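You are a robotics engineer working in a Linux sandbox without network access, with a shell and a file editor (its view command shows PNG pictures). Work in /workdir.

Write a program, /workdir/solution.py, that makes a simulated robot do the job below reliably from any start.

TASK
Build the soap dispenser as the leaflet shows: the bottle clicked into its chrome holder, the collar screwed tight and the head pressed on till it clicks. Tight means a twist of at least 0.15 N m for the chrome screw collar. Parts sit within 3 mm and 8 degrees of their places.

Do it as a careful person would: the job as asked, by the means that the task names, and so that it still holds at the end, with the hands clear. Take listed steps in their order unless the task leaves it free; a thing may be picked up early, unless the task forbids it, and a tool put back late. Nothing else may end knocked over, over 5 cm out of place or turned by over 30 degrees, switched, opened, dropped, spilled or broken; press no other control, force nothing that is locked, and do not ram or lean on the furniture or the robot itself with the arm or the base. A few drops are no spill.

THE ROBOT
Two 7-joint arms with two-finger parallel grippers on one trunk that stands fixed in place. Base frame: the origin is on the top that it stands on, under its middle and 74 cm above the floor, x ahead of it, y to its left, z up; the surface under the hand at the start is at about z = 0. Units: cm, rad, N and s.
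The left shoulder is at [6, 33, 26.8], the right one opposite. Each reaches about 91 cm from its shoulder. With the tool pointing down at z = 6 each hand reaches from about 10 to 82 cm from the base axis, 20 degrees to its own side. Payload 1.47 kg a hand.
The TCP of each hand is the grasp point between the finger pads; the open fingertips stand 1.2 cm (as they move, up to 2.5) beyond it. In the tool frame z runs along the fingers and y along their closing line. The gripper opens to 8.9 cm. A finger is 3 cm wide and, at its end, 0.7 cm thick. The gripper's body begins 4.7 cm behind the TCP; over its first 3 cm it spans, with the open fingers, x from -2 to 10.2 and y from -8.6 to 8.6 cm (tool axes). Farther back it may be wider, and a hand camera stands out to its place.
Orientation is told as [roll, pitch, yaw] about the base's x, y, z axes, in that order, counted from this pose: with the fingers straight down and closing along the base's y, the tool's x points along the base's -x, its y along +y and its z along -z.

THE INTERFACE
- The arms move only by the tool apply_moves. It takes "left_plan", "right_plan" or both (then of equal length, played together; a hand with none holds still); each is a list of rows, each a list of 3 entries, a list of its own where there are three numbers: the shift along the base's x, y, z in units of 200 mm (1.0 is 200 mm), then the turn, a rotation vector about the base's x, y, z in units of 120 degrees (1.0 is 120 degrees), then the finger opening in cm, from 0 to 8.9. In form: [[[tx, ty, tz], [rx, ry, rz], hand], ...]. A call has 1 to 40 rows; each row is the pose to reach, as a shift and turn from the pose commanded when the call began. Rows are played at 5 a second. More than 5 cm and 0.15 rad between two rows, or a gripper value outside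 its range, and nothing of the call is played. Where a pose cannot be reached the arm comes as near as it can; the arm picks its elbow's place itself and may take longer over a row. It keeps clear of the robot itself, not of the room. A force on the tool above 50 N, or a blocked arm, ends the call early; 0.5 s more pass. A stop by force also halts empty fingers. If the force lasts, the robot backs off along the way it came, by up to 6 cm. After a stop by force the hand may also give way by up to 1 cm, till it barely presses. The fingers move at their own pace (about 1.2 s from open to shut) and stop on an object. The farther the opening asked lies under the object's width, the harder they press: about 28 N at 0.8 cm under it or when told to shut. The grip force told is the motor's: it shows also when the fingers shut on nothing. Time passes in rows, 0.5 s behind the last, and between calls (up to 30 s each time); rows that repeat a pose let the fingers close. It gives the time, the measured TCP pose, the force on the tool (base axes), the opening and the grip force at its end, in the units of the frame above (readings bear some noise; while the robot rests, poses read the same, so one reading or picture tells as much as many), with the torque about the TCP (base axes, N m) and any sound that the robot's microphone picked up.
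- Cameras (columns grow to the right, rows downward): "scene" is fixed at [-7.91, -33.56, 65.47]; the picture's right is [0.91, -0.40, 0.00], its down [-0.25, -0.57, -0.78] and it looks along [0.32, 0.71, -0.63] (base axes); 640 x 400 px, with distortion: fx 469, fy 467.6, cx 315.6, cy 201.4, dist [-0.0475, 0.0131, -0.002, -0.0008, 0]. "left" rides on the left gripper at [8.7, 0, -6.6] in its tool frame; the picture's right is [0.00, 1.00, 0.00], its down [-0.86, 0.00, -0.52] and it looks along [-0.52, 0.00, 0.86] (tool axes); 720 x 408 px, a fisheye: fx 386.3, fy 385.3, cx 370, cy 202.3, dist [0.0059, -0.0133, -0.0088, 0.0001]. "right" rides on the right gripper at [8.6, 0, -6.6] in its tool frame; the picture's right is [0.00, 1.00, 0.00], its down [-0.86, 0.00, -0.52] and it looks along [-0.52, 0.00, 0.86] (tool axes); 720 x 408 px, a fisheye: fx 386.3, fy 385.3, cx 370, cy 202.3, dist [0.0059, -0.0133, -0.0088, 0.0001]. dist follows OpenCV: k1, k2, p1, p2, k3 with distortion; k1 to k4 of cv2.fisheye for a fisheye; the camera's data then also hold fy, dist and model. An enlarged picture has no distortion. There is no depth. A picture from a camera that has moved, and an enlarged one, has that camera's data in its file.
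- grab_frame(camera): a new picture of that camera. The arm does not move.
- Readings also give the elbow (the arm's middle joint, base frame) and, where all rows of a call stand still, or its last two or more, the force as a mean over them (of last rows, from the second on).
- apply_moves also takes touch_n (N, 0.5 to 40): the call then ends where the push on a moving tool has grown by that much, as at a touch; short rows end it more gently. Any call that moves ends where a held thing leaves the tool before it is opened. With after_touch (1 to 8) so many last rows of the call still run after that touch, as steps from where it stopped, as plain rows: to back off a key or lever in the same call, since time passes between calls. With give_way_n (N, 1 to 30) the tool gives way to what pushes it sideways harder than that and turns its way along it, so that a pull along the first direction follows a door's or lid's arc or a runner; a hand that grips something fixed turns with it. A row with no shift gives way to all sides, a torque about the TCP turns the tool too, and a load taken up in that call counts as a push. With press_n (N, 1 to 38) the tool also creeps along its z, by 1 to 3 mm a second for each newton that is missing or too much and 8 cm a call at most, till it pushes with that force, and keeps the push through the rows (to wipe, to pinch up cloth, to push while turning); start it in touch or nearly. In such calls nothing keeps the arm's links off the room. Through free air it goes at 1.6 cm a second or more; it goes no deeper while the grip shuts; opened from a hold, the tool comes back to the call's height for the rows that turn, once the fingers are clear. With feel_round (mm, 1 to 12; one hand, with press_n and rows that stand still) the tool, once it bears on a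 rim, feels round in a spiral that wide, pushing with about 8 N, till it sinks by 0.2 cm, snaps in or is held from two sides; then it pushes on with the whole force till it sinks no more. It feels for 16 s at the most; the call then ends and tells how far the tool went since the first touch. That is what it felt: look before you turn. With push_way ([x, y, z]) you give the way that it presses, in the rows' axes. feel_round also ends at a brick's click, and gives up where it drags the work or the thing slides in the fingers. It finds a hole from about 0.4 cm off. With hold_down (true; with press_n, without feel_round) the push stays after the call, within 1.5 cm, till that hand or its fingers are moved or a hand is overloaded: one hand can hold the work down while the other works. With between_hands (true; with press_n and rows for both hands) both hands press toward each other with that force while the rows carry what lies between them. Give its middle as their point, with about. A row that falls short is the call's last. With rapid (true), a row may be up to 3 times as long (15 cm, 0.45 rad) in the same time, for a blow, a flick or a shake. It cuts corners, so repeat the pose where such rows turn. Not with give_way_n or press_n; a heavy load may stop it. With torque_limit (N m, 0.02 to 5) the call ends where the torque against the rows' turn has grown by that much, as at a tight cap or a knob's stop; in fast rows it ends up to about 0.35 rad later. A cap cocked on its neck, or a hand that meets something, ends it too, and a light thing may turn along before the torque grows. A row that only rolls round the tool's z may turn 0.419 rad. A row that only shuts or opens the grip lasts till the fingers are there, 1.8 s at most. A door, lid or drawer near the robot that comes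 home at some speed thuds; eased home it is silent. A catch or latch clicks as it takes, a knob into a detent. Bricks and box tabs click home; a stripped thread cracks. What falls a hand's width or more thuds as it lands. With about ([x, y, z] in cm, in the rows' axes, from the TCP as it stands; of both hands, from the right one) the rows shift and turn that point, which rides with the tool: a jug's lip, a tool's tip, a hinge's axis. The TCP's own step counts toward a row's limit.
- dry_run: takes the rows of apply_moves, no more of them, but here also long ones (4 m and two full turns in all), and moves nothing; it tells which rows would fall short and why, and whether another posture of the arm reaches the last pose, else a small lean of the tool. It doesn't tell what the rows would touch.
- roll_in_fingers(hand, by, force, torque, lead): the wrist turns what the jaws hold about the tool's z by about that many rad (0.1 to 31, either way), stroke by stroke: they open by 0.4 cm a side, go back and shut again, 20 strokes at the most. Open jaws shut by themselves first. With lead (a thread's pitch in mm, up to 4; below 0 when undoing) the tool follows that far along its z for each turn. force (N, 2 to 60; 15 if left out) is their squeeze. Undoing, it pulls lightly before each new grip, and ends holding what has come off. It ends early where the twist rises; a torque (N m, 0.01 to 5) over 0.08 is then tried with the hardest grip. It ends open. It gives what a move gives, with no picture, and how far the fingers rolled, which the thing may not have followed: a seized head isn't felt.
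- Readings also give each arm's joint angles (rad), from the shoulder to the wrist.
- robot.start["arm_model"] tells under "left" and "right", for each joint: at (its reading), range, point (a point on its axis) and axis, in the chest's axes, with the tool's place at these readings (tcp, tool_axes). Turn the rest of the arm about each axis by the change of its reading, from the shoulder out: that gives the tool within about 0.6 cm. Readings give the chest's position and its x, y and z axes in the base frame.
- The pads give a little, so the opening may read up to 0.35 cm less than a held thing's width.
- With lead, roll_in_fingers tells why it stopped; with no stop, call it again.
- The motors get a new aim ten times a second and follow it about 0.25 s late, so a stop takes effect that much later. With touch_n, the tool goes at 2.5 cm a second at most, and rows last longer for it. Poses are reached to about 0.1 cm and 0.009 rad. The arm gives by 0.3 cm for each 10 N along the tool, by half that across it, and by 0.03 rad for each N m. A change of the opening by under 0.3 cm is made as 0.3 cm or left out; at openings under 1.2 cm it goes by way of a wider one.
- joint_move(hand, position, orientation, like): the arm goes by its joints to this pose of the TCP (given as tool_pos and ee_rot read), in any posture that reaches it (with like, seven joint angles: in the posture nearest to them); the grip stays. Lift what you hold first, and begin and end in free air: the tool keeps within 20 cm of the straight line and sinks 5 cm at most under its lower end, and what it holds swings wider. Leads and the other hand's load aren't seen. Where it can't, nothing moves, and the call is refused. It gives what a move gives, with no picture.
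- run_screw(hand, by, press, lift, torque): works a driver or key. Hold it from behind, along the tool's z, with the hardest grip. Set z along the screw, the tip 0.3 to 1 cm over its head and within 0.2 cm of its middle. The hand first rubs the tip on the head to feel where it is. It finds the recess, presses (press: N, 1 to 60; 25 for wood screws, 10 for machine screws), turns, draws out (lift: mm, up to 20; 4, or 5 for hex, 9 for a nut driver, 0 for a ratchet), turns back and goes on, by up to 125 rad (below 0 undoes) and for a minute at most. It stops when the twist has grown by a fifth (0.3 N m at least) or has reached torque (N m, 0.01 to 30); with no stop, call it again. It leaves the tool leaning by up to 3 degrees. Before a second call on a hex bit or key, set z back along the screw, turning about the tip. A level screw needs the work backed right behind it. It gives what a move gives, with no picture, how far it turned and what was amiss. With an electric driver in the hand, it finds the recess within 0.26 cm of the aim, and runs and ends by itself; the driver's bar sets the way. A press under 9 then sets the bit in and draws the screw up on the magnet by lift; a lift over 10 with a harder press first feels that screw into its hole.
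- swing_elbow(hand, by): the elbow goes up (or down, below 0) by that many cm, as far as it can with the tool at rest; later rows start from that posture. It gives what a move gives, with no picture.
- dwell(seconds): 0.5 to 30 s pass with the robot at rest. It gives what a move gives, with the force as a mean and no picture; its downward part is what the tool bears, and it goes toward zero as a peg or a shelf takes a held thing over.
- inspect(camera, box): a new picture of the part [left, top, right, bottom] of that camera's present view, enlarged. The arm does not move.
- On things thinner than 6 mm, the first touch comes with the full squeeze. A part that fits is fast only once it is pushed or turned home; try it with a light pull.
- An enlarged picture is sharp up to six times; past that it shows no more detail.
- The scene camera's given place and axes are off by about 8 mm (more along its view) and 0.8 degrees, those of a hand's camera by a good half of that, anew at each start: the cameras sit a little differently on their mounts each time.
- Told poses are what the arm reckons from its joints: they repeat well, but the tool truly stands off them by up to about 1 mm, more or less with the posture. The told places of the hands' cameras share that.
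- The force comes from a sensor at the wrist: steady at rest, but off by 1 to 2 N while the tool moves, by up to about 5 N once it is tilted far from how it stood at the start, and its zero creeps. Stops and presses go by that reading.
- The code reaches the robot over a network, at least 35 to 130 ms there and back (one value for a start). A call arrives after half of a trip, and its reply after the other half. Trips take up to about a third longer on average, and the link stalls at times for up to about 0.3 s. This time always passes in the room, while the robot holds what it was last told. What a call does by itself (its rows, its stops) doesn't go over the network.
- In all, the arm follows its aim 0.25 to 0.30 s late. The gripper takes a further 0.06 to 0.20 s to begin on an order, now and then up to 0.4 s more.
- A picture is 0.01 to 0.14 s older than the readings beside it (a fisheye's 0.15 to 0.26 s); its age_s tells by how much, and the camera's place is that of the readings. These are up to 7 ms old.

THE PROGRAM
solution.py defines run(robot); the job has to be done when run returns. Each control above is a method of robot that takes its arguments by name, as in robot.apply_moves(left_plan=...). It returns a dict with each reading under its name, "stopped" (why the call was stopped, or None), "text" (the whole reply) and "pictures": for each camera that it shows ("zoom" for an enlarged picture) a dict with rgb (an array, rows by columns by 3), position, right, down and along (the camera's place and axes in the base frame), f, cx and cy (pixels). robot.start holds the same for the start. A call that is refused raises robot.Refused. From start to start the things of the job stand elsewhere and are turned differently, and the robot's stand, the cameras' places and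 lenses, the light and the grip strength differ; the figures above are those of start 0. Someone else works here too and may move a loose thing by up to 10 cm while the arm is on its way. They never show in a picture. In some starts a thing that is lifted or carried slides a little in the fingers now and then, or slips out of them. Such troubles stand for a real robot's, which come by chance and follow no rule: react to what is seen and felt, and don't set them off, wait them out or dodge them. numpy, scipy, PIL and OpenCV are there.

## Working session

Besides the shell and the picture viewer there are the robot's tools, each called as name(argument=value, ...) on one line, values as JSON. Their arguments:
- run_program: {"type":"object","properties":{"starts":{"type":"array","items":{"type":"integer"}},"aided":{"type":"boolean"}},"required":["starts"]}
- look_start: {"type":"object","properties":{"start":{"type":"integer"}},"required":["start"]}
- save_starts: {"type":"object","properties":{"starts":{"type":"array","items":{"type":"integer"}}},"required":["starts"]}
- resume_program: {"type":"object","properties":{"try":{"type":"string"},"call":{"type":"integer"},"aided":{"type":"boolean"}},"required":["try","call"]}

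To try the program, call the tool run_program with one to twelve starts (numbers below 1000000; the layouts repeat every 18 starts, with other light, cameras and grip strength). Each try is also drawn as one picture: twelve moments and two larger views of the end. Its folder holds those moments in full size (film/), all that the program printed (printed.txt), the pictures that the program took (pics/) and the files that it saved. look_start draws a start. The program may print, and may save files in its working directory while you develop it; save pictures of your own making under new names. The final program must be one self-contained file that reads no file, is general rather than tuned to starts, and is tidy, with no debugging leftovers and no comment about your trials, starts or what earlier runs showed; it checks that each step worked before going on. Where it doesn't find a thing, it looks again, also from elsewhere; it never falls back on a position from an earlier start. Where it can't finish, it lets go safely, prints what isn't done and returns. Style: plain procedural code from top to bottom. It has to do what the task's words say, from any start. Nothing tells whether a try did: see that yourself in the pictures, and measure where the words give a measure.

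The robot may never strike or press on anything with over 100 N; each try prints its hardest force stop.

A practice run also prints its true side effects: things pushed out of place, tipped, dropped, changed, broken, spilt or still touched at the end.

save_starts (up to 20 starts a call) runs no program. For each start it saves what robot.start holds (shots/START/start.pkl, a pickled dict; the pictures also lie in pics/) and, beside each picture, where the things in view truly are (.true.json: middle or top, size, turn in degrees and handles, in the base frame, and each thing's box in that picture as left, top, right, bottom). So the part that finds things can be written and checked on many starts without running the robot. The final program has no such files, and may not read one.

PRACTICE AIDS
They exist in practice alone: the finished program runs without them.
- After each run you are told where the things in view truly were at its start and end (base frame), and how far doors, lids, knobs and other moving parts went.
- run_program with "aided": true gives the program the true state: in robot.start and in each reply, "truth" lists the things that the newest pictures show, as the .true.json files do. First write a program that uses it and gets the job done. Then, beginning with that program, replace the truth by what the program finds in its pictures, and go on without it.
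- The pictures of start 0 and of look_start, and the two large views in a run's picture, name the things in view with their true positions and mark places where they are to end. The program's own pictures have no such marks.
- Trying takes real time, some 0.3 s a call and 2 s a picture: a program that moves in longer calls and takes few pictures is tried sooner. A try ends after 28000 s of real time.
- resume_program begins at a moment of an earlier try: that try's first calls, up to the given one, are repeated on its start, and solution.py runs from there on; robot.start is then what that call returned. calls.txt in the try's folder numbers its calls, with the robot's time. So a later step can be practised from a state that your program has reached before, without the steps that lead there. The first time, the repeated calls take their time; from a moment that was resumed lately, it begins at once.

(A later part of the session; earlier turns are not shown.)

```bash
cd /workdir; ls; wc -l dev/src/*.py; cat dev/build.sh; cat dev/src/a_basics.py dev/src/b_shapes.py
```

```text
dev
log.txt
pics
runs
shots
solution.py
start0
tools
   91 dev/src/a_basics.py
  145 dev/src/b_shapes.py
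  204 dev/src/c_vision.py
  149 dev/src/d_search.py
  305 dev/src/e_arm.py
  122 dev/src/f_scene.py
  205 dev/src/g_plan.py
  373 dev/src/h_handle.py
  458 dev/src/i_steps.py
 2052 total
cd /workdir; cat dev/src/*.py > solution.py; [ "$1" = final ] || cat dev/tail.py >> solution.py; python -c "import solution" && wc -l solution.py
"""Builds the soap dispenser: bottle, seal, chamber, ball, spring, piston, collar, head.

The parts are found by fitting the edges of their shapes to pictures of the hand cameras.
Grasps are chosen with a model of the arms and of everything that was seen on the table.
Lengths are in cm, angles in rad, forces in N. A pose is a 4 x 4 matrix.
"""
import re

import cv2
import numpy as np
from scipy.ndimage import distance_transform_edt
from scipy.sparse.csgraph import dijkstra
from scipy.spatial import cKDTree
from scipy.spatial.distance import cdist
from scipy.spatial.transform import Rotation

EYE = np.eye(4)
X, Y, UP = np.eye(3)
STILL, LEVEL = np.zeros(3), X + Y
FINGERS_DOWN = np.diag([-1.0, 1.0, -1.0])
SIDE = {"left": 1, "right": -1}
DEGREE = np.pi / 180

state = {}      # the robot, its latest readings and what it has heard
mounts = {}     # hand -> pose of its camera in the tool frame
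places = {}     # thing -> its pose as last seen
openings = {}   # hand -> the opening last asked of it
held = {}       # hand, name and pose in the tool frame of the part being carried
taken = set()   # parts that have been lifted from where they lay at first
built = []      # parts that are in the dispenser
refuted = []    # (part, spot) where a closer look did not show the part
trail = []      # (hand, joint angles) from which the arms have set out, or which they were sent to
shunned = []    # (hand, joint angles) that an arm was last sent to before a mishap
random = np.random.default_rng(0)


# ---------------------------------------------------------------- poses

def turn(vector):
    return Rotation.from_rotvec(vector).as_matrix()


def turn_vector(matrix):
    return Rotation.from_matrix(matrix).as_rotvec()


def length(v):
    return np.linalg.norm(v, axis=-1)


def unit(v):
    return v / (length(v)[..., None] + 1e-12)


def frame(position=(0, 0, 0), axes=EYE[:3, :3]):
    """A pose, or an array of poses."""
    position, axes = np.asarray(position, float), np.asarray(axes)
    pose = np.zeros(np.broadcast_shapes(position.shape[:-1], axes.shape[:-2]) + (4, 4))
    pose[..., :3, :3], pose[..., :3, 3], pose[..., 3, 3] = axes, position, 1
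    return pose


def inverse(pose):
    axes = pose[..., :3, :3].swapaxes(-1, -2)
    return frame(-(axes @ pose[..., :3, 3:])[..., 0], axes)


def put(pose, points):
    return points @ pose[..., :3, :3].swapaxes(-1, -2) + pose[..., None, :3, 3]


def shifted(pose, by):
    return frame(by) @ pose


def yawed(angles):
    return frame(axes=turn(np.multiply.outer(angles, UP)))


def nudged(pose, change, height=0.0):
    """The pose, shifted by change[:3] and turned by change[3:] about a point of its own z axis."""
    pivot = frame(height * UP)
    moved = pose @ pivot
    moved = frame(moved[..., :3, 3] + change[..., :3], turn(change[..., 3:6]) @ moved[..., :3, :3])
    return moved @ inverse(pivot)


def tilt(pose):
    return np.arccos(np.clip(pose[..., 2, 2], -1, 1))


# ---------------------------------------------------------------- shapes

def loft(levels, sides=32, at=EYE):
    """A grid of surface points through levels (radius, z) or (half x, half y, corner radius, z)."""
    angle = (np.arange(sides) + 0.5) * 2 * np.pi / sides
    c, s = np.cos(angle), np.sin(angle)
    rings = []
    for level in levels:
        x, y, r, z = level if len(level) == 4 else (level[0], level[0], *level)
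        rings.append(np.c_[np.sign(c) * (x - r) + r * c, np.sign(s) * (y - r) + r * s, 0 * c + z])
    return put(at, np.array(rings))


def square(half, corner, z):
    return half, half, corner, z


def post(x, y, radius, low, high):
    return loft([(0, low), (radius, low), (radius, high), (0, high)], 16, frame([x, y, 0]))


def block(low, high, at=EYE):
    x, y, z = (np.array(high) - low) / 2
    return loft([(0, -z), (x, y, 0, -z), (x, y, 0, z), (0, z)], 4, at @ frame(np.add(low, high) / 2))


def wedge(half, depth, height):
    """A wedge that rises along y from its edge on the x axis."""
    side = np.array([[0, 0, 0], [0, depth, 0], [0, depth, height]])
    middle = 0 * side + side.mean(0)
    return np.array([middle - half * X, side - half * X, side + half * X, middle + half * X])


def wire(path, radius, across):
    """A grid of surface points round a path that never runs along the direction 'across'."""
    path = np.array(path, float)
    z = unit(np.gradient(path, axis=0))
    y = unit(np.cross(z, across))
    rings = loft([(radius, 0)], 14, frame(path, np.stack([np.cross(y, z), y, z], -1)))
    return np.concatenate([0 * rings[:1] + path[0], rings, 0 * rings[:1] + path[-1]])


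def spaced(points, spacing):
    """The indices of one point to each cube of that width."""
    return np.unique((points / spacing).round(), axis=0, return_index=True)[1]


def skin(faces, spacing):
    points = []
    for a, b, c, d, _ in faces:
        across, along = (2 + int(1.5 * length(side) / spacing) for side in (b - a, d - a))
        points.extend(np.linspace(np.linspace(a, b, across), np.linspace(d, c, across), along))
    points = np.vstack(points)
    return points[spaced(points, spacing)]


def solid(grids, spacing=0.15):
    """The faces of the grids, points on them, and points along their edges with the normals on either side."""
    faces, edges = [], []
    for grid in grids:
        beside = np.roll(grid, -1, 1)
        corners = [grid[:-1], beside[:-1], beside[1:], grid[1:]]
        normal = unit(np.cross(corners[2] - corners[0], corners[3] - corners[1]))
        faces.append(np.stack(corners + [normal], 2).reshape(-1, 5, 3))
        for end, axis in ((corners[1], 0), (corners[3], 1)):
            edges.append(np.stack([corners[0], end, normal, np.roll(normal, 1, axis)], 2).reshape(-1, 4, 3))
    faces, edges = np.vstack(faces), np.vstack(edges)
    count = np.ceil(length(edges[:, 1] - edges[:, 0]) / spacing - 0.02).astype(int)
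    share = np.concatenate([(np.arange(n) + 0.5) / n for n in count[count > 0]])
    start, end, one, other = np.repeat(edges, count, 0).swapaxes(0, 1)
    points = start + share[:, None] * (end - start)
    return dict(faces=faces[:, :4], normals=faces[:, 4], points=points, tangents=unit(end - start),
                one=one, other=other, flatness=(one * other).sum(1),
                height=points[:, 2].max(), skin=skin(faces, 2 * spacing), sketches={})


CAMERA_MOUNT = frame([8.65, 0, -6.62], turn([-0.4252, -0.4252, 1.5277]))
SHAPES = {
    "holder": solid([
        loft([(0, 0), square(3.79, 1.83, 0), square(3.79, 1.83, 0.4), square(3.64, 1.68, 0.55), (0, 0.55)]),
        loft([square(2.94, 1.34, 2.91), square(3.39, 1.64, 2.91), square(3.39, 1.64, 3.76),
              square(3.29, 1.54, 3.88), square(3.14, 1.54, 3.88), square(2.94, 1.34, 3.68),
              square(2.94, 1.34, 2.91)]),
        block([-5.8, -1.19, 0], [5.8, 1.19, 0.33]),
        post(4.89, 0, 0.48, 0, 0.62), post(-4.89, 0, 0.48, 0, 0.62),
        post(3.19, 0, 0.19, 0.2, 3.6), post(-3.19, 0, 0.19, 0.2, 3.6),
        post(0, 3.19, 0.19, 0.2, 3.6), post(0, -3.19, 0.19, 0.2, 3.6)], 0.25),
    "bottle": solid([loft([(0, 0), square(2.59, 1.05, 0), square(2.9, 1.35, 0.23), square(2.9, 1.35, 8.3),
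                           (1.85, 9.65), (1.85, 11.4), (1.55, 11.4), (0, 7)])], 0.2),
    "seal": solid([loft([(1.155, 0), (1.39, 0), (1.48, 0.1), (1.48, 0.6), (1.9, 0.6), (1.9, 0.9),
                         (1.275, 0.9), (1.155, 0.77), (1.155, 0)])]),
    "chamber": solid([loft([(0, 0), (0.264, 0), (0.264, 5.69), (1.107, 6.33), (1.107, 10.69), (1.7, 10.69),
                            (1.7, 11), (1.0, 11), (0.848, 10.87), (0.848, 7), (0, 6.3)])]),
    "ball": solid([loft([(0.55 * np.sin(a), 0.55 - 0.55 * np.cos(a)) for a in np.linspace(0, np.pi, 17)])]),
    "spring": solid([loft([(0.78 - 0.09 * (k % 2), 0.05 + k / 3.2) for k in range(9)]
                          + [(0.62, 2.55), (0.62, 0.05), (0.78, 0.05)])]),
    "piston": solid([loft([(0, 0), (0.38, 0), (0.5, 0.12), (0.5, 0.5), (0.8, 0.5), (0.8, 1.6), (0.72, 1.7),
                           (0.49, 1.7), (0.49, 5.78), (0.4, 5.78), (0.4, 6.67), (0.28, 6.8), (0, 6.8)])]),
    "collar": solid([loft([(2.0, 0), (2.275, 0), (2.275, 2.37), (2.125, 2.53), (0.86, 2.53), (0.86, 3.32),
                           (0.8, 3.4), (0.545, 3.4), (0.545, 2.25), (2.0, 2.25), (2.0, 0)])]),
    "head": solid([loft([(0, 0), (0.845, 0), (0.845, 2.52), (1.563, 2.52), (1.563, 2.65), (1.42, 2.8), (0, 2.8)]),
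                   wire([(0, -0.5, 2.0), (0, -2.49, 1.83), (0, -3.77, 1.61), (0, -4.71, 1.07)], 0.25, X)]),
    "board": solid([block([-9.5, -4.5, 0], [9.5, 4.5, 0.78]),
                    loft([(1.5, 0.8 + 2 * k) for k in range(5)] + [(1.2, 8.8), (1.2, 0.8), (1.5, 0.8)],
                         16, frame([6.4, 1.8, 0])),
                    post(-7.0, -2.4, 0.6, 0.7, 1.95), post(-4.2, 2.2, 1.1, 0.7, 2.0),
                    post(-1.0, -2.4, 0.55, 0.7, 1.4), post(1.2, 2.6, 0.4, 0.7, 1.3)], 0.25),
    "leaflet": solid([wedge(21.1, 19.3, 26.5)], 0.8),
    "stand": solid([post(0, 0, 5.2, 0, 9.5), block([-8, -2.7, 9.5], [8, 2.7, 12]), post(0, 0, 1.8, 12, 75),
                    post(6, 33, 6.7, 0, 1.3), post(6, 33, 5, 1, 22),
                    post(6, -33, 6.7, 0, 1.3), post(6, -33, 5, 1, 22)], 0.5),
}
SHAPES["nozzle"] = dict(SHAPES["head"], sketches={}, **{
    key: SHAPES["head"][key][SHAPES["head"]["points"][:, 1] < -2]
    for key in ("points", "tangents", "one", "other", "flatness")})


def fingertip(opening):
    """How far the fingertips stand beyond the TCP: the fingers swing on links 5.5 cm long."""
    return np.sqrt(5.5 ** 2 - (opening / 2 - 0.9) ** 2) - 2.96


def finger_shape(opening):
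    grids = []
    for side in (-1, 1):
        at = frame([0, side * opening / 2, fingertip(opening) - 2], turn(-side * np.pi / 2 * X))
        grids.append(loft([(0, 0), (1.46, 1.87, 0.29, 0), (1.46, 1.87, 0.29, 0.205), (1.5, 2, 0.25, 0.205),
                           (1.5, 2, 0.25, 0.73), (0, 0.73)], 16, at))
    return solid(grids)


def hand_boxes(opening):
    """Low and high corners of boxes round the half of a hand with y > 0: three for the finger, then the body."""
    half, tip = opening / 2, fingertip(opening)
    return np.array([
        [[-1.5, half, tip - 4], [1.5, half + 0.73, tip]],
        [[-1.0, half, tip - 4], [1.0, half + 1.25, tip - 0.9]],
        [[-1.6, half, tip - 5.5], [1.6, half + 2.8, tip - 4]],
        [[-1.6, min(half, 1.5), -9], [1.6, 5.4 + 0.36 * opening, min(tip - 5.5, -3.9)]],
        [[-2.7, 0, -9], [2.7, 5.1, -4.7]],
        [[-3.8, 0, -28.5], [3.8, 5.1, -9]],
        [[-5.6, 0, -12.8], [8, 1.7, -8]],
        [[7.3, 0, -10], [11, 2.1, -6.4]]])
```

```bash
cd /workdir; cat dev/src/e_arm.py
```

```text
# ---------------------------------------------------------------- readings and plain moves

def call(control, **arguments):
    reply = getattr(state["robot"], control)(**arguments)
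    state.update(reply)
    state["sounds"] += re.findall("snap|pop", str(reply.get("heard")))
    return reply


def tool(hand):
    return frame(state[hand + "_tool_pos"], Rotation.from_euler("xyz", state[hand + "_ee_rot"]).as_matrix() @ FINGERS_DOWN)


def joints(hand):
    return np.array(state[hand + "_joint angles"])


def other_than(hand):
    return "left" if hand == "right" else "right"


def play(hand, shift, turning, count, rest=0, **options):
    """Plays even rows to a shift and turn, and more rows at rest; tells why they ended early, if they did."""
    rows = [[(share * shift / 20).tolist(), (share * turning / (120 * DEGREE)).tolist(), float(openings[hand])]
            for share in np.minimum(1, np.arange(1, count + rest + 1) / count)]
    return call("apply_moves", **{hand + "_plan": rows}, **options)["stopped"]


def move(hand, pose, step=2.0, **options):
    """Moves the tool along a straight line."""
    now = tool(hand)
    shift, turning = (pose - now)[:3, 3], turn_vector(pose[:3, :3] @ now[:3, :3].T)
    return play(hand, shift, turning, min(36, 1 + int(max(length(shift) / step, length(turning) / 0.1))), **options)


def grip(hand, opening, **options):
    if opening != openings[hand]:
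        openings[hand] = opening
        play(hand, STILL, STILL, 1, **options)


def look(hand, point=None, half=0.0, box=(166, 0, 574, 408)):
    """An enlarged picture: of the box, or of what lies within 'half' of the point."""
    if point is not None:
        lens, ray = state["lenses"][hand], put(inverse(tool(hand) @ mounts[hand]), point[None])[0]
        spot = [lens["cx"], lens["cy"]] + unit(ray[:2]) * lens["f"] * np.arctan2(length(ray[:2]), ray[2])
        side = int(np.clip(2 * lens["f"] * half / length(ray), 130, 408))
        left, top = np.clip(spot - side / 2, 0, [720 - side, 408 - side]).astype(int).tolist()
        box = left, top, left + side, top + side
    raw = call("inspect", camera=hand, box=list(box))["pictures"]["zoom"]
    return prepared(raw, hand, tool(hand), state[hand + "_opening"])


# ---------------------------------------------------------------- the arms among the things

def chain(hand, angles):
    """For rows of joint angles: the tool's poses, and a point and the axis of each joint."""
    model = state["arm_model"][hand]
    pose = frame(np.tile(state["chest position"], (len(angles), 1)), np.transpose(state["chest axes"]))
    points, axes = [], []
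    for point, axis, angle in zip(np.array(model["point"]), unit(np.array(model["axis"])), (angles - model["at"]).T):
        points.append(put(pose, point[None])[:, 0])
        axes.append(pose[:, :3, :3] @ axis)
        turned = turn(np.outer(angle, axis))
        pose = pose @ frame(point - turned @ point, turned)
    return pose @ frame(model["tcp"], np.transpose(model["tool_axes"])), np.stack(points, 1), np.stack(axes, 1)


def solve(hand, poses, angles):
    """Joint angles for the tool poses, from the given ones on, and whether they reach them."""
    low, high = np.transpose(state["arm_model"][hand]["range"])
    freedom = np.tile([1, 1, 0.4, 1, 1, 1, 1], (len(angles), 1))
    for _ in range(30):
        reached, points, axes = chain(hand, angles)
        miss = np.c_[(poses - reached)[:, :3, 3] / 25, turn_vector((poses @ inverse(reached))[:, :3, :3])]
        slope = np.concatenate([np.cross(axes, reached[:, None, :3, 3] - points) / 25, axes], 2) * freedom[..., None]
        step = freedom * (slope @ np.linalg.solve(slope.swapaxes(1, 2) @ slope + 0.002 * np.eye(6), miss[..., None]))[..., 0]
        angles = np.clip(angles + step / np.maximum(1, 2 * abs(step).max(1))[:, None], low + 0.04, high - 0.04)
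    return angles, length(miss) < 0.004


def postures(hand, poses):
    """The easiest joint angles for each tool pose, and their strain: infinite where it is out of reach."""
    wrists = put(poses, -25 * UP[None])[:, 0] - [6, 33 * SIDE[hand], 0]
    seeds = np.array([[0, 0, 0, 1.8, twist, 1.3, roll] for twist in (-0.7, 0.7) for roll in (-2, 0, 2)])
    seeds = seeds[:, None] + np.outer(-SIDE[hand] * np.arctan2(wrists[:, 1], wrists[:, 0]), np.eye(7)[0])
    angles, reached = solve(hand, np.tile(poses, (len(seeds), 1, 1)), seeds.reshape(-1, 7))
    spare = abs(angles[..., None] - state["arm_model"][hand]["range"]).min(2)
    strain = np.square(angles) @ [0.05, 0.1, 0.3, 0, 0.05, 0, 0.01] + (0.4 - spare).clip(0).sum(1)
    strain = np.where(reached, strain + (0.4 - abs(np.sin(angles[:, 5]))).clip(0), np.inf).reshape(len(seeds), -1)
    for posture in (posture for side, posture in shunned if side == hand):
        apart = (poses - chain(hand, posture[None])[0]) / [0.7, 0.7, 0.7, 14]
        strain += 3 * np.exp(-np.square(apart).sum((1, 2)))
    return angles.reshape(seeds.shape)[strain.argmin(0), np.arange(len(poses))], strain.min(0)


def with_radius(points, radius):
    return np.concatenate([points, np.full(points.shape[:-1] + (1,), radius)], -1)


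def arm_balls(hand, angles):
    """For rows of joint angles: the tool's poses, and balls that enclose the arm from wrist to shoulder."""
    poses, points, axes = chain(hand, angles)
    shoulder, upper, elbow, wrist = points[:, 1:5].swapaxes(0, 1)
    lower = wrist + axes[:, 4] * ((elbow - wrist) * axes[:, 4]).sum(1)[:, None]
    links = ((wrist, lower, 9, 6), (elbow, elbow, 1, 9), (upper, shoulder, 6, 7.5))
    return poses, np.concatenate([with_radius(np.linspace(a, b, n, axis=1), r) for a, b, n, r in links], 1)


def parking(hand):
    return frame([26, 45 * SIDE[hand], 45], turn((np.pi + 0.55 * SIDE[hand]) * UP) @ FINGERS_DOWN)


def obstacles(hand, without=None):
    """Balls (x, y, z, radius) on the things and, if a hand is given, on the other arm."""
    balls = [state["bags"]]
    if hand:
        pose, arm = arm_balls(other_than(hand), joints(other_than(hand))[None])
        balls += [arm[0], with_radius(put(pose[0], np.array([[0, 0, -1], [3, 0, -9], [0, 0, -21]])), 9)]
    for name, place in places.items():
        if name not in (without, held.get("name")):
            balls.append(with_radius(put(place, SHAPES[name]["skin"]), {"leaflet": 1.5, "stand": 0.3}.get(name, 0.03)))
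    return np.vstack(balls)


def hand_gaps(poses, opening, balls, floor=0.0):
    """The room round the fingers at each tool pose; the hand's body needs three times as much."""
    low, high = np.float32(hand_boxes(opening).swapaxes(0, 1))
    middle, half = (high + low) / 2, (high - low) / 2
    heights = np.minimum(put(poses, middle), put(poses, middle * [1, -1, 1]))[..., 2]
    gaps = heights - abs(poses[:, 2, :3]) @ half.T - floor
    centres, radii = np.float32(balls[:, :3].T), np.float32(balls[:, 3])
    for gap, back in zip(gaps, np.float32(inverse(poses))):
        if gap.min() > 0 and len(balls):
            points = back[:3, :3] @ centres + back[:3, 3:]
            points[1] = abs(points[1])
            near = (abs(points - np.float32([[2.7], [0], [-13]])) - radii < np.float32([[13], [11], [18]])).all(0)
            outside = (abs(points[:, near] - middle[..., None]) - half[..., None]).clip(0)
            gap[:] = np.minimum(gap, (np.sqrt(np.square(outside).sum(1)) - radii[near]).min(1, initial=9))
    return np.minimum(gaps[:, :3].min(1), gaps[:, 3:].min(1) / 3)


def load_points(hand):
    """Some points of what the hand holds, in the tool frame."""
    if held.get("hand") != hand:
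        return np.zeros((0, 3))
    points = SHAPES[held["name"]]["skin"]
    return put(held["pose"], points[spaced(points, 1.2)])


def robot_gaps(hand, angles, opening, balls, load=()):
    """The room round the fingers, for rows of joint angles. The arm and the points of a load need more."""
    poses, arms = arm_balls(hand, angles)
    body = np.concatenate([arms[:, :13], with_radius(put(poses, np.array([[2, 0, -7], [0, 0, -22]])), 9)], 1)
    walls = np.minimum(body[..., :2] - state["room"][0], state["room"][1] - body[..., :2]).min(2) - body[..., 3]
    gaps = np.minimum(hand_gaps(poses, opening, np.vstack([balls, [6, 33 * SIDE[hand], 27, 8.5]])), walls.min(1) / 3)
    tall = balls[(balls[:, 2] > 7) & (length(balls[:, :2] - [6, 33 * SIDE[hand]]) > 7)]
    for k, arm in enumerate(arms[:, :13]):
        gaps[k] = min(gaps[k], (cdist(arm[:, :3], tall[:, :3]) - arm[:, 3:] - tall[:, 3]).min() / 3,
                      (arm[:, 2] - arm[:, 3] - 7).min() / 3)
        if len(load):
            points, near = put(poses[k], load), balls[length(balls[:, :3] - poses[k, :3, 3]) - balls[:, 3] < 18]
            gaps[k] = min(gaps[k], (cdist(points, near[:, :3]) - near[:, 3]).min(initial=points[:, 2].min()) / 4)
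    return gaps


def lifted(hand, angles):
    """Joint angles that hold the tool higher up and well in front of the shoulder."""
    pose, base = chain(hand, angles[None])[0][0], np.array([6, 33 * SIDE[hand], 0])
    out = (pose[:3, 3] - base) * LEVEL
    spots = [np.minimum(base + unit(out) * np.clip(length(out), 27, 84 - z) + z * UP, [far, 99, 99])
             for z, far in ((18, 99), (30, 40), (42, 32))]
    found, reached = solve(hand, frame(spots, pose[:3, :3]), np.tile(angles, (3, 1)))
    return [angles - [0, 0.15, 0, 0.25, 0, 0, 0], *found[reached]]


def leg_cost(hand, start, end, ends, room):
    """The cost of a move by the joints: long and narrow ways cost more, blocked ones infinitely.

    Ends: the tool's place and its room at both ends of the journey. Only near these may a way be narrower.
    """
    spots = chain(hand, np.linspace(start, end, 15))[0][:, :3, 3]
    swerve, way = length(spots - np.linspace(spots[0], spots[-1], 15)).max(), length(np.diff(spots, axis=0)).sum()
    if swerve > 17 or spots[:, 2].min() < min(spots[0, 2], spots[-1, 2]) - 4:
        return np.inf
    for count in (6, 6 + int(way / 2 + 4 * abs(end - start).max())):
        path = np.linspace(start, end, count)[1:]
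        gaps, away = room(path), cdist(chain(hand, path)[0][:, :3, 3], ends[:, :3])
        if (gaps < (ends[:, 3] - 0.2 * abs(ends[:, 3]) - 0.05 + 0.015 * away).min(1, initial=0.6)).any():
            return np.inf
    return 1 + length(end - start) + 0.5 * way * (2 - gaps).clip(0).mean()


def swing(hand, pose, posture):
    """A move by the joints; tells whether the robot took it on."""
    orientation = Rotation.from_matrix(pose[:3, :3] @ FINGERS_DOWN).as_euler("xyz")
    try:
        call("joint_move", hand=hand, position=pose[:3, 3].tolist(), orientation=orientation.tolist(),
             like=posture.tolist())
    except state["robot"].Refused:
        return False
    feel_load()
    if state["stopped"]:
        raise RuntimeError(state["stopped"])
    return True


def travel(hand, pose, posture, rehearse=None):
    """Takes the tool to a pose in free air, by the cheapest clear way; tells whether there is one.

    Rehearse: an opening of the fingers for which the way is only sought.
    """
    balls, start, opening = obstacles(hand), joints(hand), rehearse or state[hand + "_opening"]
    load = np.vstack([load_points(hand), [0, opening / 2, 2], [0, -opening / 2, 2]])

    def room(path):
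        return robot_gaps(hand, path, opening, balls, load)

    stops = np.array([start, posture, *lifted(hand, start), *lifted(hand, posture),
                      *lifted(hand, (start + posture) / 2)[1:], [0, -0.3, 0, 1.9, 0, 1.5, 0],
                      *[angles for side, angles in trail if side == hand][-4:]])
    ends = np.c_[chain(hand, stops[:2])[0][:, :3, 3], room(stops[:2])]
    costs = np.where(cdist(stops, stops) > 0.02, 1 + cdist(stops, stops), np.inf)
    costs[0, 1] = 1
    known, refusals, here = np.isinf(costs), [], 0
    if not rehearse:
        trail.extend([(hand, start), (hand, posture)])
    while here != 1:
        total, onward = dijkstra(costs.T, indices=1, return_predecessors=True)
        if np.isinf(total[here]):
            shunned.append((hand, posture))
            return False
        route = [here]
        while route[-1] != 1:
            route.append(onward[route[-1]])
        unchecked, there = [leg for leg in zip(route, route[1:]) if not known[leg]], route[1]
        for a, b in unchecked:
            known[a, b], costs[a, b] = True, leg_cost(hand, stops[a], stops[b], ends, room)
        if unchecked:
            continue
        if rehearse:
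            break
        if swing(hand, pose if there == 1 else chain(hand, stops[there][None])[0][0], stops[there]):
            trail.insert(-1, (hand, stops[there]))
            here = there
        else:
            costs[slice(None) if there in refusals else here, there] = np.inf
            refusals.append(there)
    return True


def in_reach(hand, pose, by_rows=False):
    """Whether the robot itself holds that the tool can get there."""
    now = tool(hand)
    row = [((pose - now)[:3, 3] / 20).tolist(), (turn_vector(pose[:3, :3] @ now[:3, :3].T) / (120 * DEGREE)).tolist()]
    text = state["robot"].dry_run(**{hand + "_plan": [row + [float(openings[hand])]]})["text"]
    return "every row is in reach" in text or (not by_rows and "another posture of the arm reaches" in text)


def go_to_any(hand, poses, costs=0.0, descent=0.0):
    """Travels to the handiest of the tool poses from which the tool can go down that far."""
    angles, strain = postures(hand, poses)
    gaps = robot_gaps(hand, angles, state[hand + "_opening"], obstacles(hand))
    costs = np.where(gaps > 0.4, costs + strain + 0.04 * length(angles - joints(hand)) + (2.5 - gaps).clip(0), np.inf)
    for k in np.argsort(costs)[:np.isfinite(costs).sum()]:
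        if in_reach(hand, shifted(poses[k], -descent * UP)) and travel(hand, poses[k], angles[k]):
            return
    raise RuntimeError(f"the {hand} arm cannot get there")


def park(hand):
    """Raises the hand out of the other one's way."""
    if length((parking(hand) - tool(hand))[:3, 3]) > 1 and not travel(hand, parking(hand), state["parked"][hand]):
        move(hand, shifted(tool(hand), 4 * UP), touch_n=8)
        raise RuntimeError(f"the {hand} arm has no clear way back")


def view_from(hand, point, distance, leans=(0,)):
    """Brings the camera to where it looks at the point, leaning by one of these angles from straight down."""
    park(other_than(hand))
    leaning = frame(axes=turn(np.outer(np.pi + np.array(leans), X))) @ frame(-distance * UP)
    cameras = frame(point) @ yawed(np.arange(12) * np.pi / 6)[None] @ leaning[:, None]
    go_to_any(hand, cameras.reshape(-1, 4, 4) @ inverse(mounts[hand]), np.repeat(np.arange(len(leans)), 12))


def with_either_hand(spot, action):
    """Does the action with the hand that has the spot in easier reach, or else the other; gives the hand."""
    first, second = sorted(SIDE, key=lambda hand: abs(length(spot[:2] - [6, 33 * SIDE[hand]]) - 38))
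    try:
        action(first)
        return first
    except RuntimeError:
        action(second)
        return second


def view(point, distance, leans=(0, 0.3, 0.6)):
    """Brings the camera of either hand to look at the point, the fingers wide open; gives the hand."""
    def go(hand):
        view_from(hand, point, distance, leans)
        grip(hand, 8.9)

    return with_either_hand(point, go)
```

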